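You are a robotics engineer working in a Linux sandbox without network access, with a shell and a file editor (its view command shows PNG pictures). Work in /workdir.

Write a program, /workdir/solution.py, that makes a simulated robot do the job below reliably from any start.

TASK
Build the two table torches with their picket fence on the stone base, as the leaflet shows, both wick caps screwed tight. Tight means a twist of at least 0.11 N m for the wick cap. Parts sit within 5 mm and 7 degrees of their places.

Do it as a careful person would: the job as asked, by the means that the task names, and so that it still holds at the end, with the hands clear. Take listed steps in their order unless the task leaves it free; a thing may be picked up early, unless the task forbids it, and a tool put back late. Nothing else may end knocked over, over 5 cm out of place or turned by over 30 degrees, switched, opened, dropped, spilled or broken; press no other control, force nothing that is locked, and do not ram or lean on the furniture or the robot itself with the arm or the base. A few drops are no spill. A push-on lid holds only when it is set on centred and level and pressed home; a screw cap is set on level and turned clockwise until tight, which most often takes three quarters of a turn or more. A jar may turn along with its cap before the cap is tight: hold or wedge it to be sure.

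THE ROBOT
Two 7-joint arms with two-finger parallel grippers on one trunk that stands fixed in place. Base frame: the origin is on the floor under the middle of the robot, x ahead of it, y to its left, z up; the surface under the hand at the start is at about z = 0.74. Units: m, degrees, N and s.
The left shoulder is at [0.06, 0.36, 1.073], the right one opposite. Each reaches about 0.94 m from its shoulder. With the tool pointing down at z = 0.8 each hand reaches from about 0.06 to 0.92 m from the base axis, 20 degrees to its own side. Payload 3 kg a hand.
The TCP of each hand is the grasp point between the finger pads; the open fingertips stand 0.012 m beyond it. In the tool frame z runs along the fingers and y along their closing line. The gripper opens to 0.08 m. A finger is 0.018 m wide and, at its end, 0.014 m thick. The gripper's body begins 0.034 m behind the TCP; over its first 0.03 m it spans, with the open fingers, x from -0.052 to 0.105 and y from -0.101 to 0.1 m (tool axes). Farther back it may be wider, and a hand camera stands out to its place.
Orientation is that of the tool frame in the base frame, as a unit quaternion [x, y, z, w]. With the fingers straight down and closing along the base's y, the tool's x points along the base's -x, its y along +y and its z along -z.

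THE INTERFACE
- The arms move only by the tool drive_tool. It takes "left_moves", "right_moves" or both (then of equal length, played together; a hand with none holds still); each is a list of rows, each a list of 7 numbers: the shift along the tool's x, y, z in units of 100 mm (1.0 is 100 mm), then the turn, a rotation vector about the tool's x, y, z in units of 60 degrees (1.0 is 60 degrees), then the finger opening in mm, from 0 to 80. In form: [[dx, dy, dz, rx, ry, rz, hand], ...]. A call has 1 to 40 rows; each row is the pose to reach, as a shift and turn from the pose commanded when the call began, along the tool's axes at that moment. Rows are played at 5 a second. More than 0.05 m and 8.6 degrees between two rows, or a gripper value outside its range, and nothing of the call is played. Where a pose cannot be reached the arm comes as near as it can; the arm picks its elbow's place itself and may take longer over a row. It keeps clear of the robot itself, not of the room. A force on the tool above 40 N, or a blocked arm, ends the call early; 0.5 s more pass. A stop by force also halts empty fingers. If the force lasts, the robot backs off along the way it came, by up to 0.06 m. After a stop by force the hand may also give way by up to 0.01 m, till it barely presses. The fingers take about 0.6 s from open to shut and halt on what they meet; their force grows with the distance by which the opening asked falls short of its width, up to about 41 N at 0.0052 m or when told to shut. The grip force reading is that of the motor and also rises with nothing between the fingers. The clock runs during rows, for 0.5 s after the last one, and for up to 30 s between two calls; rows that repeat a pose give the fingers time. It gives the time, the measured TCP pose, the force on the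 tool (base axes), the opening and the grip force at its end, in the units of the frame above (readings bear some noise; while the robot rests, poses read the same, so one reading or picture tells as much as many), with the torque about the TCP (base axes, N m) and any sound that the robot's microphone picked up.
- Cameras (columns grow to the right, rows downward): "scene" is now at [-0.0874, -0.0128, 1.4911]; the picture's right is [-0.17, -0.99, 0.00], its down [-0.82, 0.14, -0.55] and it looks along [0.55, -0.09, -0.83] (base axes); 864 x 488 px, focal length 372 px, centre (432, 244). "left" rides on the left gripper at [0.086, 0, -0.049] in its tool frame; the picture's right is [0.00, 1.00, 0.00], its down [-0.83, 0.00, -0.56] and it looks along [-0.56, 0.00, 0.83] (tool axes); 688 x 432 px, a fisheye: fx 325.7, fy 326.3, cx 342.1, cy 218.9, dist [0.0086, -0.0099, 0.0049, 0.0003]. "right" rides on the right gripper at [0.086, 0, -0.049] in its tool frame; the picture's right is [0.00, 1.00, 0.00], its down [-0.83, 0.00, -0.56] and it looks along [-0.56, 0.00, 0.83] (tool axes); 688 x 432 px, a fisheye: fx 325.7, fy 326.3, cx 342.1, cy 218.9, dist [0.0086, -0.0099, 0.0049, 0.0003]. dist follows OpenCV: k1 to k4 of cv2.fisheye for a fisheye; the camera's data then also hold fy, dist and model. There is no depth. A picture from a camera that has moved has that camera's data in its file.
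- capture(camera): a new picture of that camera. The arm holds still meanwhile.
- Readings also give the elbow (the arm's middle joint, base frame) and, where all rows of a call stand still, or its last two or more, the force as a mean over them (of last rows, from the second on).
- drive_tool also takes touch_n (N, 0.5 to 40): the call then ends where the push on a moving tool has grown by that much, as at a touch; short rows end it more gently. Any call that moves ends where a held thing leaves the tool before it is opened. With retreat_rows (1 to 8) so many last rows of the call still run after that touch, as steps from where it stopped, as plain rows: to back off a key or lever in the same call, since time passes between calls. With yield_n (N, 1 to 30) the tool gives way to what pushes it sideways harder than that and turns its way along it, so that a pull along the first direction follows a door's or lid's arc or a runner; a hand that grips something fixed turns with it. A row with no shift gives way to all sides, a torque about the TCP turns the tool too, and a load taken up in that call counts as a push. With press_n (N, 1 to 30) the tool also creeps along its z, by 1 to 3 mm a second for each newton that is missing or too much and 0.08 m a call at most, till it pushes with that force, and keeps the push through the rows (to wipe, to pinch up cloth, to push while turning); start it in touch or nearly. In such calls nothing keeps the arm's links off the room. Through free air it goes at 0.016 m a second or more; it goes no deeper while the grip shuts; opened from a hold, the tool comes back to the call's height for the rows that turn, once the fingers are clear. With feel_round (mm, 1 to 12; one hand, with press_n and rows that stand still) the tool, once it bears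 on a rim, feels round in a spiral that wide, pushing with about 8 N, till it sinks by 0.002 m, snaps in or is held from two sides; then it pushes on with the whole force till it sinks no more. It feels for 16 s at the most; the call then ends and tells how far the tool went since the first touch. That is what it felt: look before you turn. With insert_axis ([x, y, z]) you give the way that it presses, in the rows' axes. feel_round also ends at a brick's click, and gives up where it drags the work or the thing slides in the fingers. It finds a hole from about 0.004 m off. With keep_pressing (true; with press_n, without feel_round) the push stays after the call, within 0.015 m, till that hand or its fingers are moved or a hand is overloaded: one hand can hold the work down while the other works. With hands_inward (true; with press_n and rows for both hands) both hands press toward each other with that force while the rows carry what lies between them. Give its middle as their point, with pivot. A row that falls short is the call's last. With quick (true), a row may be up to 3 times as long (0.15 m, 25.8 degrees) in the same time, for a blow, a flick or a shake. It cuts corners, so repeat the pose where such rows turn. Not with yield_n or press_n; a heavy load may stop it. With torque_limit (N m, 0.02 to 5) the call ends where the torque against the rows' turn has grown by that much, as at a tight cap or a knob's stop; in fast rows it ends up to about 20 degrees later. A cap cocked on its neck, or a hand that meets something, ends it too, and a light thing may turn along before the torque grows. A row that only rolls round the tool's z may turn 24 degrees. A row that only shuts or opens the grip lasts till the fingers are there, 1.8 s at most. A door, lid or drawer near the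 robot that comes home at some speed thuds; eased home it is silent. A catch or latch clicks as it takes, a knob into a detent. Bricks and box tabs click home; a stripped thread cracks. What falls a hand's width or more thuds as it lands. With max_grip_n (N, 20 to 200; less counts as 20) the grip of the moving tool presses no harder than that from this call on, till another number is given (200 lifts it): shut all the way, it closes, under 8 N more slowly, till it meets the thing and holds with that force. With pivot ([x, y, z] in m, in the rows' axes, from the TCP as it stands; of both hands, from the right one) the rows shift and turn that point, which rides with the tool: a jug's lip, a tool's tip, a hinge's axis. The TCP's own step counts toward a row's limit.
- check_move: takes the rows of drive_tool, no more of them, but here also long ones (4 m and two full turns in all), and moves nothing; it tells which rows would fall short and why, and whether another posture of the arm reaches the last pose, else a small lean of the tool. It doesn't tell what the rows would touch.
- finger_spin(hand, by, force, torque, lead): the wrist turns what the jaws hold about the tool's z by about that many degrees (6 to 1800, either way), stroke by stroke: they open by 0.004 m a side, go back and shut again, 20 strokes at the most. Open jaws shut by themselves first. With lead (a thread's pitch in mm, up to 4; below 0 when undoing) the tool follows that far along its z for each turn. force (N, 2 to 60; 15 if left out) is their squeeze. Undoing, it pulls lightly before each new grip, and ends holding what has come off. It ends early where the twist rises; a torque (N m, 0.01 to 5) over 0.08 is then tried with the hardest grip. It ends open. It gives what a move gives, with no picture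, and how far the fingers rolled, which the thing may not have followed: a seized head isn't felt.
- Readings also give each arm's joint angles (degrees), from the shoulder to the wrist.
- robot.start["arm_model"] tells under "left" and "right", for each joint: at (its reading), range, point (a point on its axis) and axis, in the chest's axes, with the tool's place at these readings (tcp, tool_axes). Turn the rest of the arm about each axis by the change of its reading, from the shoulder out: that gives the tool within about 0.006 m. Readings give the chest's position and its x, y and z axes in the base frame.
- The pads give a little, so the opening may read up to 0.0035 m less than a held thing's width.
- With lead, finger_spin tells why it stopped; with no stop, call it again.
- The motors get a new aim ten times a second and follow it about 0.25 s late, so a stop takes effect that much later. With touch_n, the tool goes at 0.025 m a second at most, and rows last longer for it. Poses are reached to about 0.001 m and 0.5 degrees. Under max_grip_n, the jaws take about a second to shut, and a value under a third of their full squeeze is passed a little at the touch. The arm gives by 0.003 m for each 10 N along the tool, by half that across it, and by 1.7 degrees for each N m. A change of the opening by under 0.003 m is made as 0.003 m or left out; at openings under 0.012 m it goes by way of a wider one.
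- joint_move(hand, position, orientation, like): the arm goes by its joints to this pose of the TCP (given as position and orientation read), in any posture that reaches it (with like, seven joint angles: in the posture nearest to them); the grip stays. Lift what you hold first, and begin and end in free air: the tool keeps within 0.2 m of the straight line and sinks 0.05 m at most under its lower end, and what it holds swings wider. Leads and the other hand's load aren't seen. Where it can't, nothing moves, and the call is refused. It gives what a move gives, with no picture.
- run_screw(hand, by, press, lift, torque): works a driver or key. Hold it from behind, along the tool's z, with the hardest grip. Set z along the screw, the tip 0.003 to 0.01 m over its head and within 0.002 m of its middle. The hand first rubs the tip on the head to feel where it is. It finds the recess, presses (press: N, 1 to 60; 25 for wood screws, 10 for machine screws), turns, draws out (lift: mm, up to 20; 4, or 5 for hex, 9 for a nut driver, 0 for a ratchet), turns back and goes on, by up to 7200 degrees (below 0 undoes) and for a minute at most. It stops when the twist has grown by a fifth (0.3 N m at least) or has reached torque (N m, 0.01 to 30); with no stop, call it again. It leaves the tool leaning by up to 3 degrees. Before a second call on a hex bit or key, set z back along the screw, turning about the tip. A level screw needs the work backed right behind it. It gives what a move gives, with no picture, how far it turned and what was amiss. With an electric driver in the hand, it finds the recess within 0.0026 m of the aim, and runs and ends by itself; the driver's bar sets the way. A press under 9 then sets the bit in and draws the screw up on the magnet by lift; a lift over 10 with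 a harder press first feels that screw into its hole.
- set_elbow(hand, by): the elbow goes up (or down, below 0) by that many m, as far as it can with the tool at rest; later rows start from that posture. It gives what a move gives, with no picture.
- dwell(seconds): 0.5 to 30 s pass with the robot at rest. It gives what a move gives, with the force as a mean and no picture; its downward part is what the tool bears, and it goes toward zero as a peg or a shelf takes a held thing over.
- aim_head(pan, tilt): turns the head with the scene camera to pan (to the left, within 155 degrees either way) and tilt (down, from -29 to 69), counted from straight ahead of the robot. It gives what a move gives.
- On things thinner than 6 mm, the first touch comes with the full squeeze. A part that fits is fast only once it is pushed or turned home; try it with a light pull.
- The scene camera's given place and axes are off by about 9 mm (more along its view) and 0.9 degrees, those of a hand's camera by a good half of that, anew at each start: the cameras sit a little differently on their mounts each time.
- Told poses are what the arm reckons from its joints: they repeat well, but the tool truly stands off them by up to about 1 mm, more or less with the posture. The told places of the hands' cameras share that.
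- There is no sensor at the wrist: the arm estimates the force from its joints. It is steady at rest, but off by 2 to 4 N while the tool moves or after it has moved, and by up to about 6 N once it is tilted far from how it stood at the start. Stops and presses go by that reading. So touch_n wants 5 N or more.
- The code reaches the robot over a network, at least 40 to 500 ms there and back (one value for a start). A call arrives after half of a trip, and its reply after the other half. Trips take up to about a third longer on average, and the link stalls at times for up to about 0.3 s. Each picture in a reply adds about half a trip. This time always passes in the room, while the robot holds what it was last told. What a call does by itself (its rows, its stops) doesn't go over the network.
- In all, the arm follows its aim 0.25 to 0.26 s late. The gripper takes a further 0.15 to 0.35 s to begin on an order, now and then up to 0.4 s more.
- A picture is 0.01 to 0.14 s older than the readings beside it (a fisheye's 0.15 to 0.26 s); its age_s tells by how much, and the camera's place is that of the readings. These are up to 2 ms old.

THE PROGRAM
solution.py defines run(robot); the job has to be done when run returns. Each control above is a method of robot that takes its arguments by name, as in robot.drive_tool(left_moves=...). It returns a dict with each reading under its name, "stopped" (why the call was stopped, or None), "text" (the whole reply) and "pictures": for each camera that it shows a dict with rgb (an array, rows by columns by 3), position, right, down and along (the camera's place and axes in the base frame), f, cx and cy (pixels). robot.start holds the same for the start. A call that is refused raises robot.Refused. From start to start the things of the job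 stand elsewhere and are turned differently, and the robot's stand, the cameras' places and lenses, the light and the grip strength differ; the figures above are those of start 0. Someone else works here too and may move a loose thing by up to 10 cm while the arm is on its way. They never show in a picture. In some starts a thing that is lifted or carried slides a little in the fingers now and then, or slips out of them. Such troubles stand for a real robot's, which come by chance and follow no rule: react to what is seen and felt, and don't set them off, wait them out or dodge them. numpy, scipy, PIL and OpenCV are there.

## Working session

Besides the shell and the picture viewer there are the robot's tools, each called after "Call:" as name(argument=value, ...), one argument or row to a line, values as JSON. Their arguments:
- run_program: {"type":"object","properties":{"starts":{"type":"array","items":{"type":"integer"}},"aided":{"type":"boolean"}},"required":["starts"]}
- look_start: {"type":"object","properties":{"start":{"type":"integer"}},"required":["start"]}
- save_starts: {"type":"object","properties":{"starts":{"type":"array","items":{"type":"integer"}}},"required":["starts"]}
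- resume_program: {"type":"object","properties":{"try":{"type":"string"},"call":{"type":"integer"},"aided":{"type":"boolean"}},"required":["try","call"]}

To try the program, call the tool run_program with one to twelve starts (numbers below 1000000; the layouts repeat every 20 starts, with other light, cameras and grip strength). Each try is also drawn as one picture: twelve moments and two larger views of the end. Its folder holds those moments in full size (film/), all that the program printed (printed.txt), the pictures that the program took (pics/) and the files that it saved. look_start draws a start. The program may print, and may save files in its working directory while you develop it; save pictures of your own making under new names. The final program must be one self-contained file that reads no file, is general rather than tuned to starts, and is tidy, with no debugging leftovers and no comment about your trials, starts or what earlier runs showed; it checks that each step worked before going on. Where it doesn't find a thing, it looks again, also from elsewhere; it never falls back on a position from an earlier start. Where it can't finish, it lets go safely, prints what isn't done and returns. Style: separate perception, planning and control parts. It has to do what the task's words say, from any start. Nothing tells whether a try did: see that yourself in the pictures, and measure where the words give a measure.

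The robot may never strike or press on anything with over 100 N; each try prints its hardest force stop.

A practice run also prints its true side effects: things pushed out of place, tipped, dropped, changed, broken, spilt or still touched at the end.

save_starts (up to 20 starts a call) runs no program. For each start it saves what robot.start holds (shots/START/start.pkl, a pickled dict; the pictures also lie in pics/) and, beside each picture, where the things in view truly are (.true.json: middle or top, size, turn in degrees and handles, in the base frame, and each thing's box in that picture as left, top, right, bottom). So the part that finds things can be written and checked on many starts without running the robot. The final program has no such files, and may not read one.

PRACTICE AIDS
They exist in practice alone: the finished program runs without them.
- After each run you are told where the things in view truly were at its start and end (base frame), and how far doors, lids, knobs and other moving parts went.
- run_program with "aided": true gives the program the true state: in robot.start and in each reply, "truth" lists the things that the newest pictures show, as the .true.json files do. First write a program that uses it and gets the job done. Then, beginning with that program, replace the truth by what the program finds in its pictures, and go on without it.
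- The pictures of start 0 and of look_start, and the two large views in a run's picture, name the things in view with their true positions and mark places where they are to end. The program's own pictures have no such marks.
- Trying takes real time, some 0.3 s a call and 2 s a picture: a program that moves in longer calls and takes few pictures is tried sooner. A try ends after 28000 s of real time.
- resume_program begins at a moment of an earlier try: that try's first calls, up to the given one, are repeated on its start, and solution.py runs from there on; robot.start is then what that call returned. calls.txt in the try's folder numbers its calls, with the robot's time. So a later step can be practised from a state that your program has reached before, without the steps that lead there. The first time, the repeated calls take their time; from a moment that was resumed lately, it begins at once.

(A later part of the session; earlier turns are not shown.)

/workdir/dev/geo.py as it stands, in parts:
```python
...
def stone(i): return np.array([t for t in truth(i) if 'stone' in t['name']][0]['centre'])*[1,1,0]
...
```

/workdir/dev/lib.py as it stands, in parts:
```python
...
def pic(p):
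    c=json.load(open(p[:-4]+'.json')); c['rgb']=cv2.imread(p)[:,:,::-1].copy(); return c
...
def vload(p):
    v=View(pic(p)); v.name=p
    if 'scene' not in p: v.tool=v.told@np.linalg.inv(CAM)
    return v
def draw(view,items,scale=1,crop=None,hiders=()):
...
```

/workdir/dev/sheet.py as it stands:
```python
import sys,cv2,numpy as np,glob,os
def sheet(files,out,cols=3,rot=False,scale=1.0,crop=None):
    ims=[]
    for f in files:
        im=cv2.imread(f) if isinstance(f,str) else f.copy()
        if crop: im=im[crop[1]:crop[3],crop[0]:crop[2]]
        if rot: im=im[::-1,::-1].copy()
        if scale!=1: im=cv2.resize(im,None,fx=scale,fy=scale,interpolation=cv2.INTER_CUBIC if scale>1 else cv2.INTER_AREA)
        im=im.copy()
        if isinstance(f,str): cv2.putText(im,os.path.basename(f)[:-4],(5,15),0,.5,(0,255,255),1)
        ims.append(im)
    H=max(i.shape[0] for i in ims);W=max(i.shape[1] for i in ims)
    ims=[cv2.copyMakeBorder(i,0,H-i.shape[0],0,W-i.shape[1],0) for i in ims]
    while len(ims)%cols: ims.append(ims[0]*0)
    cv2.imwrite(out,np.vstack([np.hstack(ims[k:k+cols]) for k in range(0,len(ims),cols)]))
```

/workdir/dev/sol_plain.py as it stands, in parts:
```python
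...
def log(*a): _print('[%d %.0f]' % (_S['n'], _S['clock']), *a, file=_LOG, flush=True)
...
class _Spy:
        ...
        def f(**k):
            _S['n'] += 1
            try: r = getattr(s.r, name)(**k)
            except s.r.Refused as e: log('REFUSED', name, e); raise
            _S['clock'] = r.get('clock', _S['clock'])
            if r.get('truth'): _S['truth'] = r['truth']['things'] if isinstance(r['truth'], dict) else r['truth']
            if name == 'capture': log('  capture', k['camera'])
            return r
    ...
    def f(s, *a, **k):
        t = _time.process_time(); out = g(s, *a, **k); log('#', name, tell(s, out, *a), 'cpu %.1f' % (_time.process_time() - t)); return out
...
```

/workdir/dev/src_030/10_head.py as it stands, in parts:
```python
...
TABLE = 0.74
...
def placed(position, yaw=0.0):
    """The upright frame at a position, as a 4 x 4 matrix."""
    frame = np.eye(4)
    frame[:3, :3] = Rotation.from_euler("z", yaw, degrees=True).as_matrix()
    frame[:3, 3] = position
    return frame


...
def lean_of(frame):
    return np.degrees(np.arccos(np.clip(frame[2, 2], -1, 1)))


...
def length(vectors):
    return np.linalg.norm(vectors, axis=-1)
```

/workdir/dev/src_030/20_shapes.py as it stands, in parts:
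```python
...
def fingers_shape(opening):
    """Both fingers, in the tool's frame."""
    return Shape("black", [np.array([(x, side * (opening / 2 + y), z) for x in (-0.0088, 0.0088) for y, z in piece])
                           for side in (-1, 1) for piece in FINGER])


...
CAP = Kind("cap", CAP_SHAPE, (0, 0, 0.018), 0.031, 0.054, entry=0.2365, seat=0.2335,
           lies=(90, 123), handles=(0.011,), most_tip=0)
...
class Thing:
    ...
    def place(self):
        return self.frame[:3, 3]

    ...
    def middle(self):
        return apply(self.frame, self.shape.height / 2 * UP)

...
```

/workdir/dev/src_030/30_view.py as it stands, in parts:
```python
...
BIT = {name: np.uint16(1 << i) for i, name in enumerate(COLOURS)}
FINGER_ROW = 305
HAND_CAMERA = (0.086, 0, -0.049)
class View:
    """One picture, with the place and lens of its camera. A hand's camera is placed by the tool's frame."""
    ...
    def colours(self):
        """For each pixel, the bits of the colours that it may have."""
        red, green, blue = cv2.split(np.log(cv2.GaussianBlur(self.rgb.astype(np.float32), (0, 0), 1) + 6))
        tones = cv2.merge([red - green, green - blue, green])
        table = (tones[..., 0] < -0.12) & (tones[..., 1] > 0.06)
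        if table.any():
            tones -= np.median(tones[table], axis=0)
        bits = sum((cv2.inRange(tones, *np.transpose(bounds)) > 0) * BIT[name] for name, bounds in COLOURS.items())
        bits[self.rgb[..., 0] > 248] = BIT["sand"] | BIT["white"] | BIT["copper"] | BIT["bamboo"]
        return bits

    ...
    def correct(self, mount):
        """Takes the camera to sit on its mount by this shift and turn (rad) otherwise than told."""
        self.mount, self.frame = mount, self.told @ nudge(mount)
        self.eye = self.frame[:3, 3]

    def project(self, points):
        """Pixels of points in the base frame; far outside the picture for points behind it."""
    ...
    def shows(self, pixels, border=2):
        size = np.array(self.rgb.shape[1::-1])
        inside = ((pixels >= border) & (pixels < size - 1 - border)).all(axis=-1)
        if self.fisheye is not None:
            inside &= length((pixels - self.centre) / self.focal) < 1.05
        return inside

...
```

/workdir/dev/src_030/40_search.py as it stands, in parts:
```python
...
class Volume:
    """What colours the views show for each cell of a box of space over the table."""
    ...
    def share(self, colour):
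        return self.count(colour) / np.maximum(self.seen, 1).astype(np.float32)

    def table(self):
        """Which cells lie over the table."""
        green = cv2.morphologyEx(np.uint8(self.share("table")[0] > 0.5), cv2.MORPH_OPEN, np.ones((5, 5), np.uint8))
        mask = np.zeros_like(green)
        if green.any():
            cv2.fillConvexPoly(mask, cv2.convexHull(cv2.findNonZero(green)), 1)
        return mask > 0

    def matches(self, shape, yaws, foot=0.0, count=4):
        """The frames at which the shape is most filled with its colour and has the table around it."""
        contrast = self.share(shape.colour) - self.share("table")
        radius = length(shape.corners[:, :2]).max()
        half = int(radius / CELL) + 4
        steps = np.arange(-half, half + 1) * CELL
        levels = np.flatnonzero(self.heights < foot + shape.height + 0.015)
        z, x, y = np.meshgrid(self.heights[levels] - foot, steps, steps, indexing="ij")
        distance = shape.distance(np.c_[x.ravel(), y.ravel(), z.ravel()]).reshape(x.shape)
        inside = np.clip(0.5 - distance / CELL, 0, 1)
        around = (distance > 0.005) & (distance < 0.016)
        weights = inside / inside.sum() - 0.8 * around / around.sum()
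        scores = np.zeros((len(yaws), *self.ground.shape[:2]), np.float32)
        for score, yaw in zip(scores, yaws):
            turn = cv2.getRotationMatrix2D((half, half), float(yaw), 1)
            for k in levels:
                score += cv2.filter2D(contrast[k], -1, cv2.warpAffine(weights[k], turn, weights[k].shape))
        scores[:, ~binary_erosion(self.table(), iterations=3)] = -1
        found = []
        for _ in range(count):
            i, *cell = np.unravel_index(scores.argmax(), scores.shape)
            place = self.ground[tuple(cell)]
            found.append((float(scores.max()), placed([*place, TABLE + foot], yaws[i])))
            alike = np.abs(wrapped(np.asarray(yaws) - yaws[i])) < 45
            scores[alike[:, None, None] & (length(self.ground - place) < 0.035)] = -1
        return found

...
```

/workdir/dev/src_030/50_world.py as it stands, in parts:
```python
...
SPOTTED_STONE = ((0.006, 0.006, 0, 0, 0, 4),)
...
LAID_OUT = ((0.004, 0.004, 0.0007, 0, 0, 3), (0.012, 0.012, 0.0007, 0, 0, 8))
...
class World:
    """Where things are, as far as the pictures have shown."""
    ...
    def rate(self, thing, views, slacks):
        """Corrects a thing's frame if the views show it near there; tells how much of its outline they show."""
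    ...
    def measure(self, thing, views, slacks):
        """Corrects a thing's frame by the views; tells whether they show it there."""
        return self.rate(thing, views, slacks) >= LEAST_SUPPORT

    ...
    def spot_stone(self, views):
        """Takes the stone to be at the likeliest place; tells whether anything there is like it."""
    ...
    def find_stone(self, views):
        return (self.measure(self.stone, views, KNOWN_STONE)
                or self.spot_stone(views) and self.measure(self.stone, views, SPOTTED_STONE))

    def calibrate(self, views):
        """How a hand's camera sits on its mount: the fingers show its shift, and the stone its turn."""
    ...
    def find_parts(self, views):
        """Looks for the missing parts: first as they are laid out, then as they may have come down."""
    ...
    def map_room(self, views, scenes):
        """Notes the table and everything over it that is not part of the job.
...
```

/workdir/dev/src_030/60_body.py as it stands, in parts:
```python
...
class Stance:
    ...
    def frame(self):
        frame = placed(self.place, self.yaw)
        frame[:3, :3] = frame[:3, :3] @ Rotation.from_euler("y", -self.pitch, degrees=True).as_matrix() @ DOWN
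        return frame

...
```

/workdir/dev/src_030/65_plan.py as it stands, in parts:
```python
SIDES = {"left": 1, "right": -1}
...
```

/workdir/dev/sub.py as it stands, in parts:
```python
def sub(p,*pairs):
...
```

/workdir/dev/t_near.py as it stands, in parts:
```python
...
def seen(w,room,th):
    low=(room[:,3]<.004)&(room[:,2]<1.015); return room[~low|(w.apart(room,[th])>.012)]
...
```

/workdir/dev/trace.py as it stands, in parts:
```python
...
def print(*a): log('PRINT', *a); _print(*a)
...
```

```bash
cd /workdir/dev; cat > t_fin.py <<'EOF'
# t_fin.py run [a:b:nbuilt] : replay of a survey from a run of the final build
from lib import *
np.set_printoptions(precision=1)
def hv(p,opening=.08):
    v=vload(p); return View(pic(p),v.tool,[(fingers_shape(opening),v.tool)])
def first(run):
    P=sorted(glob.glob('/workdir/runs/'+run+'/pics/*.png')); sc=[View(pic(p)) for p in P if 'scene' in p][:2]
    T={h:[hv(p) for p in P if p.endswith(h+'.png') and '/000_' not in p][:5] for h in SIDES}
    w=World(); w.spot_stone(sc[:1]); w.measure(w.stone,sc[:1],SPOTTED_STONE); w.middle=w.stone.place[:2].copy(); V=sum(T.values(),[]); M={}
    for h in T: w.spot_stone(V); M[h]=w.calibrate(T[h])
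    w.find_stone(V); return w,V,M,P,sc
def later(P,M,a,b):
    V=[]
    for p in P:
        if a<=int(os.path.basename(p)[:3])<=b and 'scene' not in p: v=hv(p); v.correct(M['left' if 'left' in p else 'right']); V.append(v)
    return V
def tell(w): print(['%s l%.0f %s'%(t.kind.name,lean_of(t.frame),(t.middle-w.stone.place)[:2]*100) for t in w.loose])
if __name__=='__main__':
    w,V,M,P,sc=first(sys.argv[1]); w.find_parts(V); tell(w)
EOF
cat > t_803.py <<'EOF'
from t_fin import *
w,V,M,P,sc=first('030_start803'); print(w.stone.place*1000)
th=Thing(CAP,placed((.316,-.344,TABLE)))
for name,VV in (('first',V),('first+more',V+later(P,M,38,58)),('last',later(P,M,424,464))):
    vol=Volume(VV,w.middle+(.04,0),(.3,.62),.2); T=vol.table(); i,j=np.unravel_index(length(vol.ground-th.place[:2]).argmin(),T.shape)
    print(name,len(VV),'table col',T[i-6:i+7,j].astype(int),'seen',vol.seen[0,i,j],'copper',vol.share('copper')[:3,i,j],[v.shows(v.project(th.middle)) for v in VV])
    print('  support',w.rate(Thing(CAP,th.frame.copy()),VV,LAID_OUT),[(round(s,2),(f[:2,3]*1000)) for s,f in vol.matches(CAP.shape,[0])])
    ims=[draw(v,[(CAP.shape,th.frame)],3,(240,240)) for v in VV if v.shows(v.project(th.middle))]
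cv2.imwrite('/workdir/view/a.png',np.hstack(ims[:5]))
EOF
python3 t_803.py
```

```text
[501.4 -20.  740. ]
first 10 table col [0 0 0 0 0 0 0 0 0 0 1 1 1] seen 4 copper [0. 0. 0.] [np.False_, np.True_, np.True_, np.False_, np.False_, np.True_, np.True_, np.False_, np.True_, np.True_]
  support 0.8925350218862953 [(0.68, array([787.1, 331.6])), (0.57, array([812.1, 306.6])), (0.47, array([722.1, 431.6])), (0.43, array([552.1, 181.6]))]
first+more 18 table col [0 0 0 0 0 0 0 0 0 0 0 0 0] seen 8 copper [0.1 0.1 0. ] [np.False_, np.True_, np.True_, np.False_, np.False_, np.True_, np.True_, np.False_, np.True_, np.True_, np.False_, np.False_, np.True_, np.True_, np.True_, np.False_, np.True_, np.True_]
  support 0.8844224564487191 [(0.37, array([522.1, 266.6])), (0.36, array([787.1, 331.6])), (0.34, array([552.1, 181.6])), (0.32, array([397.1, 296.6]))]
last 18 table col [0 0 0 0 0 0 0 0 0 0 0 0 0] seen 9 copper [0.2 0.2 0. ] [np.False_, np.True_, np.True_, np.True_, np.False_, np.True_, np.True_, np.False_, np.True_, np.True_, np.False_, np.False_, np.True_, np.True_, np.True_, np.False_, np.True_, np.True_]
  support 0.8523532616439751 [(0.44, array([527.1, 266.6])), (0.42, array([557.1, 176.6])), (0.37, array([537.1, 231.6])), (0.33, array([487.1, 256.6]))]
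```

View /workdir/view/a.png

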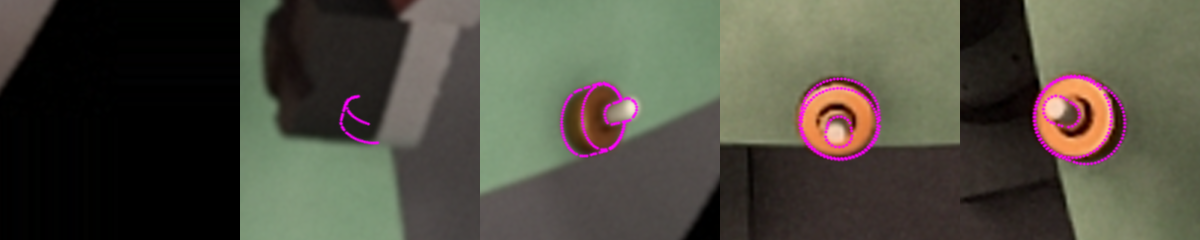

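```bash
cd /workdir/dev; cat > t_803b.py <<'EOF'
from t_fin import *
np.set_printoptions(precision=2)
P=sorted(glob.glob('/workdir/runs/030_start803/pics/*.png')); ims=[]
PAL=dict(table=(0,160,0),sand=(150,220,255),white=(255,255,255),bamboo=(0,220,220),wicker=(0,60,120),black=(80,80,80),copper=(0,100,255),orange=(0,0,255),pink=(255,0,255))
for n in ('023','025','030','033','013','015'):
    p=[q for q in P if os.path.basename(q)[:3]==n][0]; v=hv(p); im=np.zeros_like(v.rgb)
    for k,c in PAL.items(): im[v.colours&BIT[k]>0]=c
    r,g,b=cv2.split(np.log(cv2.GaussianBlur(v.rgb.astype(np.float32),(0,0),1)+6)); T=cv2.merge([r-g,g-b,g]); m=(T[...,0]<-.12)&(T[...,1]>.06)
    px=v.project(np.array([[.316,-.344,.755],[.35,-.344,.74],[.45,-.34,.74]])).astype(int)
    print(n,m.mean().round(3),np.median(T[m],0),[T[y,x] for x,y in px if 0<x<688 and 0<y<432])
    ims.append(np.vstack([v.rgb[:,:,::-1],im]))
cv2.imwrite('/workdir/view/a.png',cv2.resize(np.vstack([np.hstack(ims[:3]),np.hstack(ims[3:])]),None,fx=.7,fy=.7,interpolation=cv2.INTER_AREA))
EOF
python3 t_803b.py
```

```text
023 0.0 [-0.13  0.11  2.04] [array([0.43, 0.4 , 4.63], dtype=float32), array([-0.03,  0.23,  4.94], dtype=float32), array([-0.04,  0.24,  4.93], dtype=float32)]
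025 0.0 [-0.14  0.1   2.  ] [array([0.26, 0.23, 4.64], dtype=float32), array([-0.04,  0.25,  4.75], dtype=float32), array([-0.04,  0.25,  4.74], dtype=float32)]
030 0.0 [-0.14  0.11  2.04] [array([0.67, 0.67, 4.14], dtype=float32), array([-0.07,  0.26,  5.04], dtype=float32), array([-0.05,  0.25,  5.05], dtype=float32)]
033 0.0 [-0.14  0.11  2.05] [array([0.67, 0.79, 4.04], dtype=float32), array([-0.07,  0.26,  5.09], dtype=float32), array([-0.06,  0.25,  5.01], dtype=float32)]
013 0.375 [-0.16  0.23  4.95] [array([0.09, 0.15, 3.62], dtype=float32), array([-0.17,  0.22,  5.03], dtype=float32), array([-0.18,  0.23,  4.62], dtype=float32)]
015 0.468 [-0.17  0.23  4.96] [array([0.07, 0.15, 4.88], dtype=float32), array([-0.17,  0.21,  5.  ], dtype=float32), array([-0.18,  0.23,  4.57], dtype=float32)]
```

View /workdir/view/a.png

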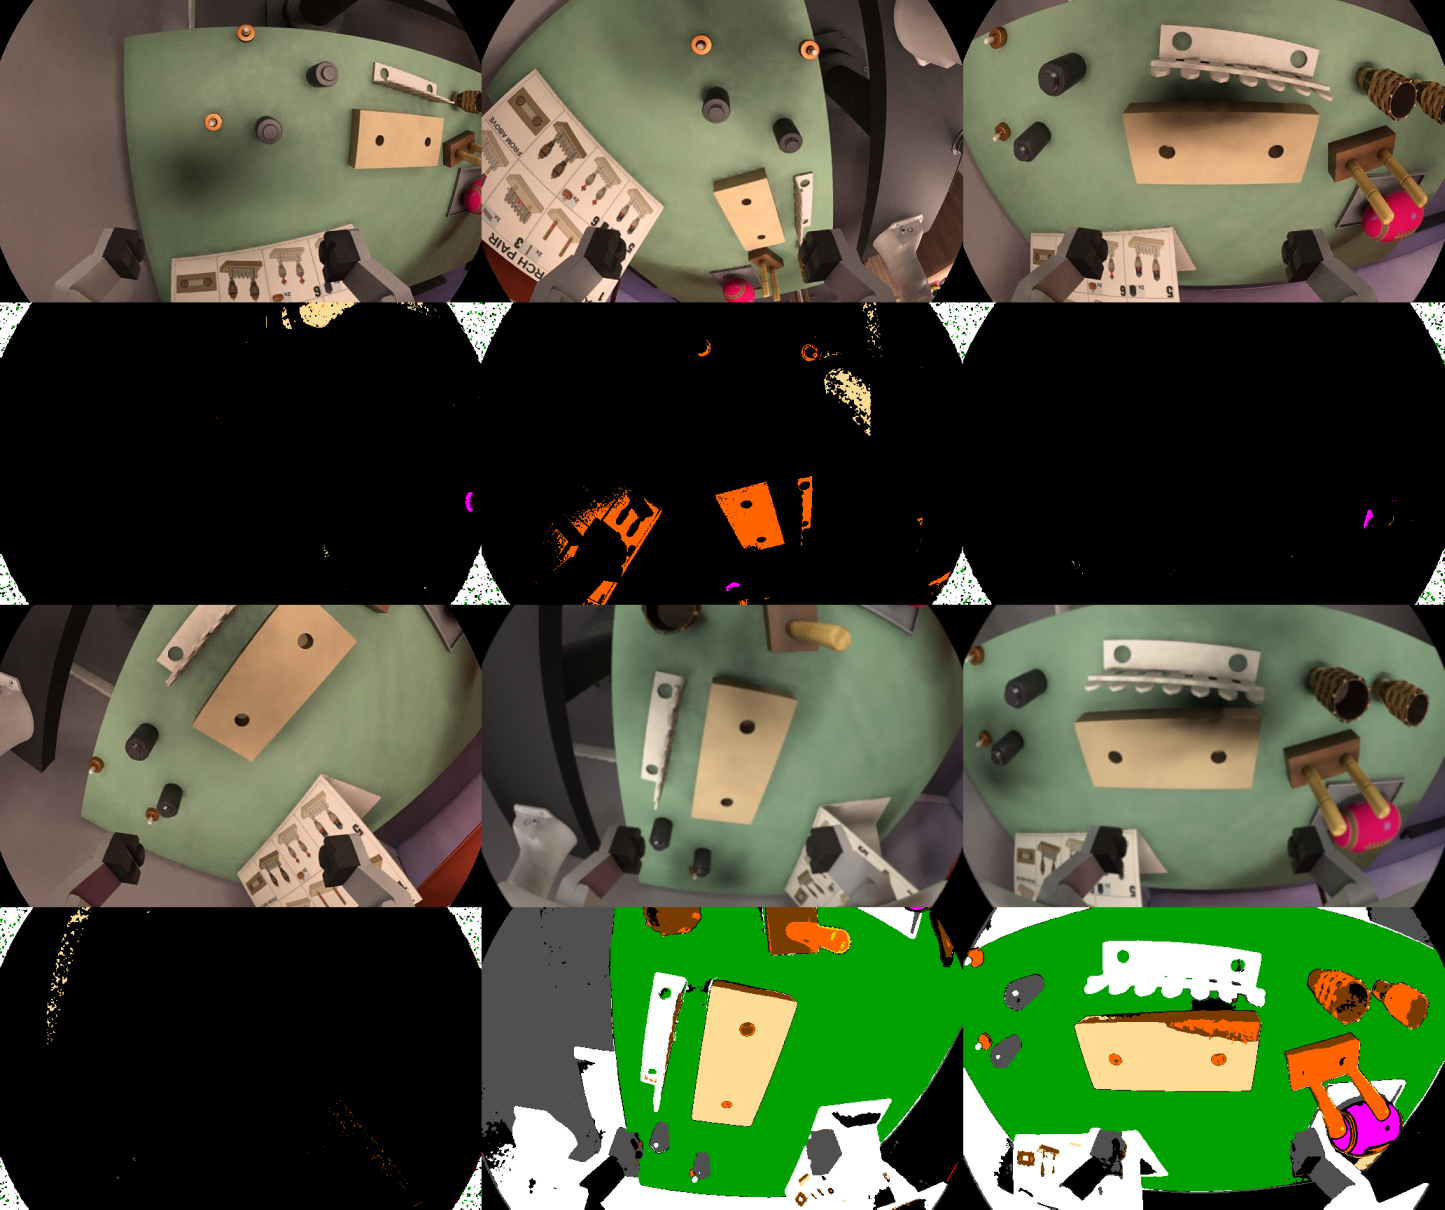

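```bash
cd /workdir/dev; cat > t_tone.py <<'EOF'
from lib import *
np.set_printoptions(precision=2)
def tones(p):
    rgb=cv2.imread(p)[:,:,::-1].astype(np.float32); r,g,b=cv2.split(np.log(cv2.GaussianBlur(rgb,(0,0),1)+6)); return cv2.merge([r-g,g-b,g])
def old(T):
    m=(T[...,0]<-.12)&(T[...,1]>.06); return np.median(T[m],0) if m.any() else np.zeros(3),m.mean()
def new(T):
    S=T[::3,::3]; g=(S[...,1]-S[...,0])*(S[...,2]>3.5); top=np.percentile(g,98); m=g>.7*top; return np.median(S[m],0),m.mean(),top
rows=[]
for d in sorted(glob.glob('/workdir/runs/0[123]*_start*'))+sorted(glob.glob('/workdir/shots/*')):
    P=sorted(glob.glob(d+'/pics/*.png'))
    for cam in ('scene','left','right'):
        Q=[p for p in P if p.endswith(cam+'.png')]; Q=Q[:2] if cam=='scene' else Q[1:6:2]
        for p in Q:
            T=tones(p); o,mo=old(T); n,mn,top=new(T); rows.append((p,cam,o,mo,n,mn,top))
pickle.dump(rows,open('tones.pkl','wb'))
for cam in ('scene','left','right'):
    R=[r for r in rows if r[1]==cam]; N=np.array([r[4] for r in R]); print(cam,len(R),'new tone pct',np.percentile(N,[0,1,50,99,100],axis=0).T.round(2).tolist(),'share',np.percentile([r[5] for r in R],[0,1,50]),'top',np.percentile([r[6] for r in R],[0,1,50,100]))
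    D=np.abs(N-np.array([r[2] for r in R])); print('  diff',np.percentile(D,[50,90,99],axis=0).T.round(3).tolist())
    for r,d in zip(R,D):
        if d[:2].max()>.03 or d[2]>.2: print('   ',r[0][14:],r[2],'%.3f'%r[3],r[4],'%.3f %.2f'%r[5:])
EOF
python3 t_tone.py | cut -c1-200 | head -120
```

```text
scene 277 new tone pct [[-0.36, -0.26, -0.19, -0.13, -0.11], [0.09, 0.15, 0.2, 0.26, 0.26], [4.87, 4.91, 5.07, 5.31, 5.49]] share [0.05 0.05 0.1 ] top [0.36 0.36 0.42 0.46]
  diff [[0.001, 0.003, 0.007], [0.001, 0.002, 0.004], [0.009, 0.021, 0.037]]
left 384 new tone pct [[-0.34, -0.28, -0.2, -0.13, 0.25], [0.13, 0.15, 0.2, 0.27, 0.43], [4.26, 4.71, 5.0, 5.23, 5.44]] share [0.06 0.22 0.39] top [0.22 0.38 0.43 0.51]
  diff [[0.001, 0.002, 0.006], [0.001, 0.001, 0.003], [0.008, 0.021, 0.073]]
    010_start10/pics/174_left.png [-0.18  0.22  3.79] 0.001 [0.17 0.33 4.33] 0.063 0.22
    010_start10/pics/180_left.png [-0.17  0.21  3.98] 0.001 [0.25 0.43 4.41] 0.071 0.22
    010_start10/pics/189_left.png [-0.16  0.21  3.85] 0.001 [0.25 0.43 4.26] 0.070 0.22
right 387 new tone pct [[-0.26, -0.26, -0.2, -0.13, -0.05], [0.13, 0.14, 0.2, 0.25, 0.26], [4.59, 4.71, 5.1, 5.28, 5.35]] share [0.16 0.27 0.37] top [0.35 0.38 0.42 0.48]
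  diff [[0.001, 0.001, 0.003], [0.001, 0.001, 0.002], [0.006, 0.014, 0.031]]
    030_start803/pics/023_right.png [-0.13  0.11  2.04] 0.000 [-0.05  0.26  4.88] 0.420 0.36
    030_start803/pics/028_right.png [-0.14  0.1   2.06] 0.000 [-0.05  0.26  4.92] 0.385 0.35
    030_start803/pics/033_right.png [-0.14  0.11  2.05] 0.000 [-0.05  0.26  4.98] 0.394 0.35
```

```bash
cd /workdir/dev; python3 - <<'EOF'
from sub import sub
sub('src/30_view.py',
("""        table = (tones[..., 0] < -0.12) & (tones[..., 1] > 0.06)
        if table.any():
            tones -= np.median(tones[table], axis=0)
""","""        greenness = (2 * green - red - blue) * (green > DIM)
        tones -= np.median(tones[greenness >= 0.7 * np.percentile(greenness, 98)], axis=0)
"""),
('''"""For each pixel, the bits of the colours that it may have."""''','''"""For each pixel, the bits of the colours that it may have. The table is what is greenest."""'''),
("FINGER_ROW = 305","DIM = np.log(33)\nFINGER_ROW = 305"))
sub('src/40_search.py',("scores[:, ~binary_erosion(self.table(), iterations=3)] = -1","scores[:, ~binary_erosion(self.table())] = -1"))
EOF
python3 t_803.py; cat > t_all.py <<'EOF'
from t_fin import *
for r in sys.argv[1:]:
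    t0=time.time(); w,V,M,P,sc=first(r); S={}; _r=World.rate
    def spy(s,th,*a): S[th]=_r(s,th,*a); return S[th]
    World.rate=spy; w.find_parts(V); World.rate=_r; w.map_room(V,sc)
    print(r,len(w.loose),'%.0fs'%(time.time()-t0),*['%s %.2f%s'%(t.kind.name[:4],S[t],'F'*t.fallen) for t in w.loose],len(w.room),[k.name for k in w.bystanders],(np.array(w.sides)-w.middle[1])*100,'front %.1f'%(100*(w.edge[:,0].min()-w.middle[0])),flush=True)
EOF
R=$(cd ../runs; ls -d 030_* 029_*); python3 t_all.py $(echo $R | cut -d' ' -f1-12) > fa.txt 2>&1 & python3 t_all.py $(echo $R | cut -d' ' -f13-) > fb.txt 2>&1; wait; cat fa.txt fb.txt
```

```text
[501.4 -20.  740. ]
first 10 table col [0 0 0 1 1 1 1 1 1 1 1 1 1] seen 4 copper [0.8 0.8 0. ] [np.False_, np.True_, np.True_, np.False_, np.False_, np.True_, np.True_, np.False_, np.True_, np.True_]
  support 0.8925350108263096 [(1.24, array([ 477.1, -403.4])), (1.03, array([ 317.1, -343.4])), (0.7, array([792.1, 321.6])), (0.65, array([557.1, 186.6]))]
first+more 18 table col [0 0 0 0 1 1 1 1 1 1 1 1 1] seen 8 copper [0.8 0.6 0. ] [np.False_, np.True_, np.True_, np.False_, np.False_, np.True_, np.True_, np.False_, np.True_, np.True_, np.False_, np.False_, np.True_, np.True_, np.True_, np.False_, np.True_, np.True_]
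  support 0.8844234946346871 [(1.21, array([ 477.1, -403.4])), (0.99, array([ 317.1, -343.4])), (0.6, array([552.1, 186.6])), (0.5, array([527.1, 266.6]))]
last 18 table col [0 0 0 0 1 1 1 1 1 1 1 1 1] seen 9 copper [0.8 0.8 0. ] [np.False_, np.True_, np.True_, np.True_, np.False_, np.True_, np.True_, np.False_, np.True_, np.True_, np.False_, np.False_, np.True_, np.True_, np.True_, np.False_, np.True_, np.True_]
  support 0.8526891371513954 [(0.98, array([ 317.1, -343.4])), (0.6, array([492.1, 261.6])), (0.57, array([557.1, 181.6])), (0.56, array([527.1, 271.6]))]
Traceback (most recent call last):
  File "/workdir/dev/t_all.py", line 6, in <module>
    print(r,len(w.loose),'%.0fs'%(time.time()-t0),*['%s %.2f%s'%(t.kind.name[:4],S[t],'F'*t.fallen) for t in w.loose],len(w.room),[k.name for k in w.bystanders],(np.array(w.sides)-w.middle[1])*100,'front %.1f'%(100*(w.edge[:,0].min()-w.middle[0])),flush=True)
                                                                                      ~~~^~~~~~~~~
TypeError: can't multiply sequence by non-int of type 'numpy.bool'
Traceback (most recent call last):
  File "/workdir/dev/t_all.py", line 6, in <module>
    print(r,len(w.loose),'%.0fs'%(time.time()-t0),*['%s %.2f%s'%(t.kind.name[:4],S[t],'F'*t.fallen) for t in w.loose],len(w.room),[k.name for k in w.bystanders],(np.array(w.sides)-w.middle[1])*100,'front %.1f'%(100*(w.edge[:,0].min()-w.middle[0])),flush=True)
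                                                                                      ~~~^~~~~~~~~
TypeError: can't multiply sequence by non-int of type 'numpy.bool'
```

```bash
cd /workdir/dev; sed -i "s/'F'\*t.fallen/'F'*bool(t.fallen)/" t_all.py; R=$(cd ../runs; ls -d 030_* 029_*); python3 t_all.py $(echo $R | cut -d' ' -f1-12) > fa.txt 2>&1 & python3 t_all.py $(echo $R | cut -d' ' -f13-) > fb.txt 2>&1; wait; cat fa.txt fb.txt
```

```text
Still running in the background as job /tmp/bash_jobs.1000/270ef5b3e532 (pid 14829).
```

```bash
cd /workdir/dev; cat fa.txt fb.txt; top -bn1 | head -12
```

```text
029_start700 9 46s cane 0.78 fenc 0.68 bask 0.77 bask 0.78 cani 0.90 cani 0.84 cap 0.88 cap 0.83 cane 0.77 3956 ['leaflet', 'ball'] [-57.  62.] front -19.5
029_start702 9 167s cane 0.70 bask 0.70 cani 0.86 cani 0.85 cap 0.85 cap 0.81 bask 0.65 cane 0.63 fenc 0.63 3955 ['leaflet', 'ball'] [-55.5  63.5] front -20.5
029_start704 9 30s cane 0.94 cane 0.90 fenc 0.75 bask 0.79 bask 0.78 cani 0.87 cani 0.79 cap 0.85 cap 0.86 3832 ['leaflet', 'ball'] [-55.   64.5] front -22.0
029_start705 9 34s cane 0.92 cane 0.82 fenc 0.70 bask 0.78 bask 0.81 cani 0.83 cani 0.83 cap 0.87 cap 0.84 3997 ['leaflet', 'ball'] [-56.  63.] front -19.0
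029_start706 9 39s cane 0.94 cane 0.95 fenc 0.79 bask 0.80 bask 0.78 cani 0.90 cani 0.86 cap 0.84 cap 0.87 4033 ['leaflet', 'ball'] [-57.  62.] front -18.5
029_start708 9 36s cane 0.81 cane 0.77 fenc 0.75 bask 0.70 bask 0.77 cani 0.84 cani 0.91 cap 0.88 cap 0.81 4021 ['leaflet', 'ball'] [-53.   66.5] front -20.5
029_start710 9 45s cane 0.96 fenc 0.74 bask 0.82 bask 0.84 cani 0.91 cani 0.91 cap 0.83 cap 0.88 cane 0.76 4067 ['leaflet', 'ball'] [-55.5  63.5] front -18.5
029_start711 9 31s cane 0.86 cane 0.79 fenc 0.69 bask 0.81 bask 0.79 cani 0.83 cani 0.82 cap 0.84 cap 0.79 3923 ['leaflet', 'ball'] [-56.  63.] front -20.0
029_start716 9 98s cane 0.77 cane 0.85 fenc 0.72 bask 0.70 cani 0.86 cani 0.85 cap 0.81 cap 0.83 bask 0.68 3916 ['leaflet', 'ball'] [-56.  63.] front -22.0
029_start717 9 46s cane 0.78 fenc 0.70 bask 0.72 bask 0.80 cani 0.80 cani 0.81 cap 0.88 cap 0.83 cane 0.73 4068 ['leaflet', 'ball'] [-54.   64.5] front -21.5
030_start801 9 33s cane 0.75 cane 0.76 fenc 0.74 bask 0.75 bask 0.74 cani 0.84 cani 0.84 cap 0.86 cap 0.80 3795 ['leaflet', 'ball'] [-55.5  63. ] front -18.5
030_start803 9 152s cane 0.87 fenc 0.70 cani 0.83 cani 0.87 cap 0.81 cap 0.89 cane 0.76 bask 0.68 bask 0.67 3810 ['leaflet', 'ball'] [-56.5  62.5] front -19.0
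030_start804 9 34s cane 0.87 cane 0.77 fenc 0.71 bask 0.79 bask 0.70 cani 0.89 cani 0.78 cap 0.83 cap 0.79 3814 ['leaflet', 'ball'] [-55.  64.] front -21.5
030_start806 9 29s cane 0.79 cane 0.93 fenc 0.75 bask 0.76 bask 0.81 cani 0.90 cani 0.94 cap 0.89 cap 0.92 4019 ['leaflet', 'ball'] [-55.5  63.5] front -20.5
030_start807 9 80s cane 0.87 cane 0.87 bask 0.78 bask 0.80 cani 0.80 cani 0.90 cap 0.83 cap 0.84 fenc 0.68 3816 ['leaflet', 'ball'] [-56.  63.] front -20.5
030_start809 9 34s cane 0.88 cane 0.71 fenc 0.75 bask 0.78 bask 0.86 cani 0.93 cani 0.94 cap 0.86 cap 0.89 3989 ['leaflet', 'ball'] [-56.  63.] front -18.5
030_start812 9 32s cane 0.87 cane 0.75 fenc 0.76 bask 0.71 bask 0.72 cani 0.94 cani 0.87 cap 0.86 cap 0.87 3884 ['leaflet', 'ball'] [-56.5  62. ] front -23.0
030_start813 9 32s cane 0.93 cane 0.92 fenc 0.78 bask 0.82 bask 0.82 cani 0.81 cani 0.80 cap 0.83 cap 0.83 3972 ['leaflet', 'ball'] [-55.5  64. ] front -20.5
030_start814 9 32s cane 0.88 cane 0.84 fenc 0.76 bask 0.72 bask 0.73 cani 0.80 cani 0.89 cap 0.87 cap 0.87 3948 ['leaflet', 'ball'] [-58.   61.5] front -19.5
030_start815 9 34s cane 0.79 cane 0.78 fenc 0.71 bask 0.81 bask 0.78 cani 0.75 cani 0.92 cap 0.81 cap 0.80 3957 ['leaflet', 'ball'] [-55.   63.5] front -21.0
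030_start818 9 62s cane 0.92 cane 0.93 fenc 0.70 bask 0.77 cani 0.80 cani 0.86 cap 0.82 cap 0.78 bask 0.81 3719 ['leaflet', 'ball'] [-55.  64.] front -20.0
top - 07:09:49 up 18:52,  0 users,  load average: 3.38, 3.03, 1.91
Tasks: 84 total, 3 running, 81 sleep, 0 d-sleep, 0 stopped, 0 zombie
%Cpu(s):100.0 us,  0.0 sy,  0.0 ni,  0.0 id,  0.0 wa,  0.0 hi,  0.0 si,  0.0 st 
MiB Mem :   3984.7 total,   2653.4 free,    753.1 used,    828.9 buff/cache     
MiB Swap:      0.0 total,      0.0 free,      0.0 used.   3231.6 avail Mem 

  PID USER      PR  NI    VIRT    RES    SHR S  %CPU  %MEM     TIME+ COMMAND
14833 agent     20   0  639976 261508  54064 R 140.2   6.4   9:36.07 python3.13
14840 agent     20   0  634152 255600  53956 R  58.0   6.3   9:34.17 python3.13
    1 root      10 -10   67148  14988  10072 S   0.0   0.4   5:31.24 process_a+
    2 root      20   0       0      0      0 S   0.0   0.0   0:00.02 kthreadd
    3 root      20   0       0      0      0 S   0.0   0.0   0:00.00 pool_work+
```

```bash
cd /workdir; for r in 029_start702 029_start716 029_start717; do n=$(grep -m1 '# find_parts' runs/$r/log.txt | sed 's/^\[\([0-9]*\).*/\1/'); grep -m1 '# find_parts' runs/$r/log.txt | cut -c1-220; grep "^\[$n " runs/$r/log.txt | grep ' fit ' | awk '{for(i=1;i<=NF;i++) if($i=="sup" && $(i+1)>0.58) print $4,$(i+1),$(i+3),$(i+4),$(i+5)}' | grep -v fingers| head -40 | tr '\n' ';'; echo; done; cat dev/fa.txt dev/fb.txt | tail -3
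```

```text
[29 38] # find_parts ['cane -1,25', 'cane -2,31', 'fence -10,1', 'basket -10,44', 'basket -13,22', 'canister -7,-34', 'canister -6,-23', 'cap 10,-24', 'cap 1,-22'] cpu 5.9
stone 0.94 [600.1 30. 739.2];stone 0.94 [600.1 30. 739.8];stone 0.94 [600.1 30. 739.8];stone 0.97 [599.7 30.1 740.;stone 0.97 [599.7 30.1 740.;stone 0.97 [599.7 30.1 740.;stone 0.95 [599.9 30.1 740.;cane 0.93 [591.9 282.1 746.3];cane 0.69 [575.3 344. 746.1];cane 0.70 [575.3 344. 746.1];fence 0.78 [501.1 37. 740.3];fence 0.78 [501.1 37. 740.3];basket 0.82 [497.8 470.6 740.1];basket 0.83 [497.8 470.6 740.1];basket 0.72 [466.1 247.9 740.1];basket 0.71 [466.1 247.9 740.1];canister 0.88 [ 534.2 -312.;canister 0.88 [ 534.2 -312.;canister 0.93 [ 539.9 -204.1;cap 0.90 [ 696. -210.7;cap 0.86 [ 614. -193.9;cap 0.86 [ 614. -193.9;
[29 48] # find_parts ['cane 2,30', 'cane 1,24', 'fence -12,-3', 'canister -12,-40', 'canister 0,-21', 'cap 3,-32', 'cap -15,-28', 'basket -8,27', 'basket -15,17'] cpu 61.1
stone 0.97 [599.7 29.8 740.2];stone 0.97 [599.7 29.7 740.3];stone 0.97 [599.7 29.7 740.3];stone 0.99 [600.4 30.1 740.6];stone 0.99 [600.4 30.1 740.5];stone 0.99 [600.4 30.1 740.5];stone 0.96 [600.1 29.9 740.;cane 0.88 [616.5 329.9 746.2];cane 0.88 [616.5 330. 746.2];cane 0.95 [610.5 266.5 746.5];fence 0.75 [478.2 -4.7 740.6];fence 0.75 [478.2 -4.7 740.6];basket 0.67 [521.9 303.2 740.4];basket 0.68 [521.9 303.3 740.3];basket 0.65 [449.4 196.8 740.7];basket 0.66 [449.4 196.7 740.6];basket 0.68 [521.9 303. 740.5];basket 0.68 [521.9 303.4 740.3];canister 0.84 [ 478.6 -372.7;canister 0.84 [ 478.6 -372.8;canister 0.84 [ 601.7 -177.7;canister 0.83 [ 601.7 -177.6;cap 0.82 [ 627.8 -288.1;cap 0.82 [ 627.8 -288.2;cap 0.84 [ 452.3 -252.6;cap 0.84 [ 452.3 -252.6;basket 0.67 [521.9 303.2 740.4];basket 0.74 [522.1 302.3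 741.2];basket 0.65 [449.4 196.7 740.6];basket 0.69 [448.8 196.9 740.5];
[29 39] # find_parts ['cane -2,33', 'cane -1,26', 'fence -12,-13', 'basket -11,29', 'basket 16,15', 'canister 7,-31', 'canister -6,-39', 'cap 4,-17', 'cap 1,-29'] cpu 6.5
stone 0.95 [499.9 29.9 740.5];stone 0.95 [499.9 29.8 740.2];stone 0.95 [499.9 29.8 740.2];stone 0.96 [500. 30.1 740.1];stone 0.96 [500. 30. 740.2];stone 0.96 [500. 30. 740.2];stone 0.95 [500. 29.9 740.;cane 0.79 [485. 357.9 746.2];cane 0.79 [485. 357.9 746.2];cane 0.94 [486.3 293.3 746.3];fence 0.77 [379.2 -96.2 740.6];fence 0.77 [379.2 -96.2 740.6];basket 0.74 [393.2 315.9 740.5];basket 0.75 [393.1 315.9 740.6];basket 0.83 [660.9 175.6 740.5];basket 0.83 [660.9 175.6 740.5];canister 0.88 [ 571.4 -279.4;canister 0.88 [ 571.5 -279.4;canister 0.85 [ 436.1 -357.1;canister 0.85 [ 436.1 -357.1;cap 0.88 [ 538.8 -138.1;cap 0.88 [ 538.8 -138.1;cap 0.86 [ 507.3 -257.3;cap 0.86 [ 507.3 -257.3;
030_start814 9 32s cane 0.88 cane 0.84 fenc 0.76 bask 0.72 bask 0.73 cani 0.80 cani 0.89 cap 0.87 cap 0.87 3948 ['leaflet', 'ball'] [-58.   61.5] front -19.5
030_start815 9 34s cane 0.79 cane 0.78 fenc 0.71 bask 0.81 bask 0.78 cani 0.75 cani 0.92 cap 0.81 cap 0.80 3957 ['leaflet', 'ball'] [-55.   63.5] front -21.0
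030_start818 9 62s cane 0.92 cane 0.93 fenc 0.70 bask 0.77 cani 0.80 cani 0.86 cap 0.82 cap 0.78 bask 0.81 3719 ['leaflet', 'ball'] [-55.  64.] front -20.0
```

Call:
save_starts(
  starts=[5000,5001,5002,5003,5004,5005,5006,5007,5008,5009,5010,5011,5012,5013,5014,5015,5016,5017,5018,5019],
)

```text
shots/5000: start.pkl, pics/000_scene.true.json, pics/000_right.true.json, pics/000_left.true.json
shots/5001: start.pkl, pics/000_scene.true.json, pics/000_right.true.json, pics/000_left.true.json
shots/5002: start.pkl, pics/000_scene.true.json, pics/000_right.true.json, pics/000_left.true.json
shots/5003: start.pkl, pics/000_scene.true.json, pics/000_right.true.json, pics/000_left.true.json
shots/5004: start.pkl, pics/000_scene.true.json, pics/000_right.true.json, pics/000_left.true.json
shots/5005: start.pkl, pics/000_scene.true.json, pics/000_right.true.json, pics/000_left.true.json
shots/5006: start.pkl, pics/000_scene.true.json, pics/000_right.true.json, pics/000_left.true.json
shots/5007: start.pkl, pics/000_scene.true.json, pics/000_right.true.json, pics/000_left.true.json
shots/5008: start.pkl, pics/000_scene.true.json, pics/000_right.true.json, pics/000_left.true.json
shots/5009: start.pkl, pics/000_scene.true.json, pics/000_right.true.json, pics/000_left.true.json
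shots/5010: start.pkl, pics/000_scene.true.json, pics/000_right.true.json, pics/000_left.true.json
shots/5011: start.pkl, pics/000_scene.true.json, pics/000_right.true.json, pics/000_left.true.json
shots/5012: start.pkl, pics/000_scene.true.json, pics/000_right.true.json, pics/000_left.true.json
shots/5013: start.pkl, pics/000_scene.true.json, pics/000_right.true.json, pics/000_left.true.json
shots/5014: start.pkl, pics/000_scene.true.json, pics/000_right.true.json, pics/000_left.true.json
shots/5015: start.pkl, pics/000_scene.true.json, pics/000_right.true.json, pics/000_left.true.json
shots/5016: start.pkl, pics/000_scene.true.json, pics/000_right.true.json, pics/000_left.true.json
shots/5017: start.pkl, pics/000_scene.true.json, pics/000_right.true.json, pics/000_left.true.json
shots/5018: start.pkl, pics/000_scene.true.json, pics/000_right.true.json, pics/000_left.true.json
shots/5019: start.pkl, pics/000_scene.true.json, pics/000_right.true.json, pics/000_left.true.json
```

```bash
cd /workdir; ls shots | tr '\n' ' '; ls shots/5000 shots/5000/pics; head -c 900 shots/5000/pics/000_left.true.json; cat dev/t_cls.py | head -40; cat dev/geo.py | head -30
```

```text
0 1 10 11 12 13 14 15 16 17 18 19 2 3 4 5 5000 5001 5002 5003 5004 5005 5006 5007 5008 5009 5010 5011 5012 5013 5014 5015 5016 5017 5018 5019 6 7 8 9 shots/5000:
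pics
start.pkl

shots/5000/pics:
000_left.json
000_left.png
000_left.true.json
000_right.json
000_right.png
000_right.true.json
000_scene.json
000_scene.png
000_scene.true.json
{"time_s": 0.0, "things": [{"name": "small picket fence", "centre": [0.316, 0.067, 0.779], "size": [0.19, 0.043, 0.078], "yaw": -76.0, "tilt": 0, "foot_top_z": [0.74, 0.818], "box": [85, -152, 307, -12]}, {"name": "bamboo cane", "centre": [0.398, 0.288, 0.816], "size": [0.02, 0.02, 0.14], "yaw": -88.0, "tilt": 0, "foot_top_z": [0.746, 0.886], "box": [398, -76, 467, -20]}, {"name": "torch basket", "centre": [0.321, 0.275, 0.784], "size": [0.053, 0.053, 0.088], "yaw": -9.0, "tilt": 0, "foot_top_z": [0.74, 0.828], "box": [373, -145, 455, -73]}, {"name": "torch canister", "centre": [0.552, -0.244, 0.773], "size": [0.042, 0.042, 0.065], "yaw": -41.0, "tilt": 0, "foot_top_z": [0.74, 0.805], "box": [28, 109, 71, 153]}, {"name": "bamboo cane", "centre": [0.401, 0.224, 0.816], "size": [0.02, 0.02, 0.14], "yaw": -88.0, "tilt": 0, "foot_top_z": [0.746, 0.886], "box": [343, -75, 374, -28]}, {"name":from lib import *
from geo import start,truth,stone
PAL=dict(table=(0,90,0),sand=(140,200,230),white=(255,255,255),wicker=(30,70,130),bamboo=(0,255,255),black=(255,0,0),copper=(255,0,255),orange=(0,100,255))
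def cls(v):
    im=np.zeros_like(v.rgb)
    for n,c in PAL.items(): im[v.colours&BIT[n]>0]=c
    return im
if __name__=='__main__':
    ims=[]
    for i in (18,14,10):
        v=View(start(i)['pictures']['scene']); ims+=[v.rgb[:432,80:768,::-1],cls(v)[:432,80:768]]
        print(v.rgb[tuple(v.project(stone(i)+[0,0,.776])[::-1].astype(int))])
    for p in ('runs/013_start18/pics/','runs/013_start9/pics/'):
        v=vload(sorted(glob.glob('/workdir/'+p+'*right.png'))[4]); ims+=[v.rgb[::-1,::-1,::-1],cls(v)[::-1,::-1]]
    sheet(ims,'../view/a.png',cols=2,scale=.8)
import numpy as np, json, pickle, cv2
np.set_printoptions(precision=4, suppress=True, linewidth=200)
def axes(c): return np.array([c['right'],c['down'],c['along']],float)
def rays(c,uv):
    uv=np.atleast_2d(np.array(uv,float))
    x=(uv[:,0]-c['cx'])/c['f']; y=(uv[:,1]-c['cy'])/c.get('fy',c['f'])
    if 'dist' in c:
        r=np.hypot(x,y)+1e-12; t=r.copy(); k=c['dist']
        for _ in range(5): t=r/(1+k[0]*t**2+k[1]*t**4+k[2]*t**6+k[3]*t**8)
        d=np.c_[x/r*np.sin(t),y/r*np.sin(t),np.cos(t)]
    else:
        d=np.c_[x,y,np.ones_like(x)]; d/=np.linalg.norm(d,axis=1)[:,None]
    return d@axes(c)
def proj(c,P):
    q=(np.atleast_2d(P)-np.array(c['position']))@axes(c).T
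    if 'dist' in c:
        r=np.hypot(q[:,0],q[:,1])+1e-12; t=np.arctan2(r,q[:,2]); k=c['dist']
        s=t*(1+k[0]*t**2+k[1]*t**4+k[2]*t**6+k[3]*t**8)/r
    else: s=1/q[:,2]
    return np.c_[c['cx']+c['f']*q[:,0]*s,c['cy']+c.get('fy',c['f'])*q[:,1]*s]
def onz(c,uv,z):
    d=rays(c,uv); p=np.array(c['position']); return p+d*((z-p[2])/d[:,2])[:,None]
def tri(os_,ds):
    A=sum(np.eye(3)-np.outer(d,d) for d in ds); b=sum((np.eye(3)-np.outer(d,d))@o for o,d in zip(os_,ds))
    x=np.linalg.solve(A,b); return x,[np.linalg.norm(np.cross(x-o,d)) for o,d in zip(os_,ds)]
def start(i): return pickle.load(open(f'/workdir/shots/{i}/start.pkl','rb'))
def truth(i):
    th={}
    for c in ('scene','left','right'):
        for t in json.load(open(f'/workdir/shots/{i}/pics/000_{c}.true.json'))['things']: th[(t['name'],tuple(t['centre']))]=t
```

Call:
save_starts(
  starts=[5020,5021,5022,5023,5024,5025,5026,5027,5028,5029,5030,5031,5032,5033,5034,5035,5036,5037,5038,5039],
)

```text
shots/5020: start.pkl, pics/000_scene.true.json, pics/000_right.true.json, pics/000_left.true.json
shots/5021: start.pkl, pics/000_scene.true.json, pics/000_right.true.json, pics/000_left.true.json
shots/5022: start.pkl, pics/000_scene.true.json, pics/000_right.true.json, pics/000_left.true.json
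shots/5023: start.pkl, pics/000_scene.true.json, pics/000_right.true.json, pics/000_left.true.json
shots/5024: start.pkl, pics/000_scene.true.json, pics/000_right.true.json, pics/000_left.true.json
shots/5025: start.pkl, pics/000_scene.true.json, pics/000_right.true.json, pics/000_left.true.json
shots/5026: start.pkl, pics/000_scene.true.json, pics/000_right.true.json, pics/000_left.true.json
shots/5027: start.pkl, pics/000_scene.true.json, pics/000_right.true.json, pics/000_left.true.json
shots/5028: start.pkl, pics/000_scene.true.json, pics/000_right.true.json, pics/000_left.true.json
shots/5029: start.pkl, pics/000_scene.true.json, pics/000_right.true.json, pics/000_left.true.json
shots/5030: start.pkl, pics/000_scene.true.json, pics/000_right.true.json, pics/000_left.true.json
shots/5031: start.pkl, pics/000_scene.true.json, pics/000_right.true.json, pics/000_left.true.json
shots/5032: start.pkl, pics/000_scene.true.json, pics/000_right.true.json, pics/000_left.true.json
shots/5033: start.pkl, pics/000_scene.true.json, pics/000_right.true.json, pics/000_left.true.json
shots/5034: start.pkl, pics/000_scene.true.json, pics/000_right.true.json, pics/000_left.true.json
shots/5035: start.pkl, pics/000_scene.true.json, pics/000_right.true.json, pics/000_left.true.json
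shots/5036: start.pkl, pics/000_scene.true.json, pics/000_right.true.json, pics/000_left.true.json
shots/5037: start.pkl, pics/000_scene.true.json, pics/000_right.true.json, pics/000_left.true.json
shots/5038: start.pkl, pics/000_scene.true.json, pics/000_right.true.json, pics/000_left.true.json
shots/5039: start.pkl, pics/000_scene.true.json, pics/000_right.true.json, pics/000_left.true.json
```

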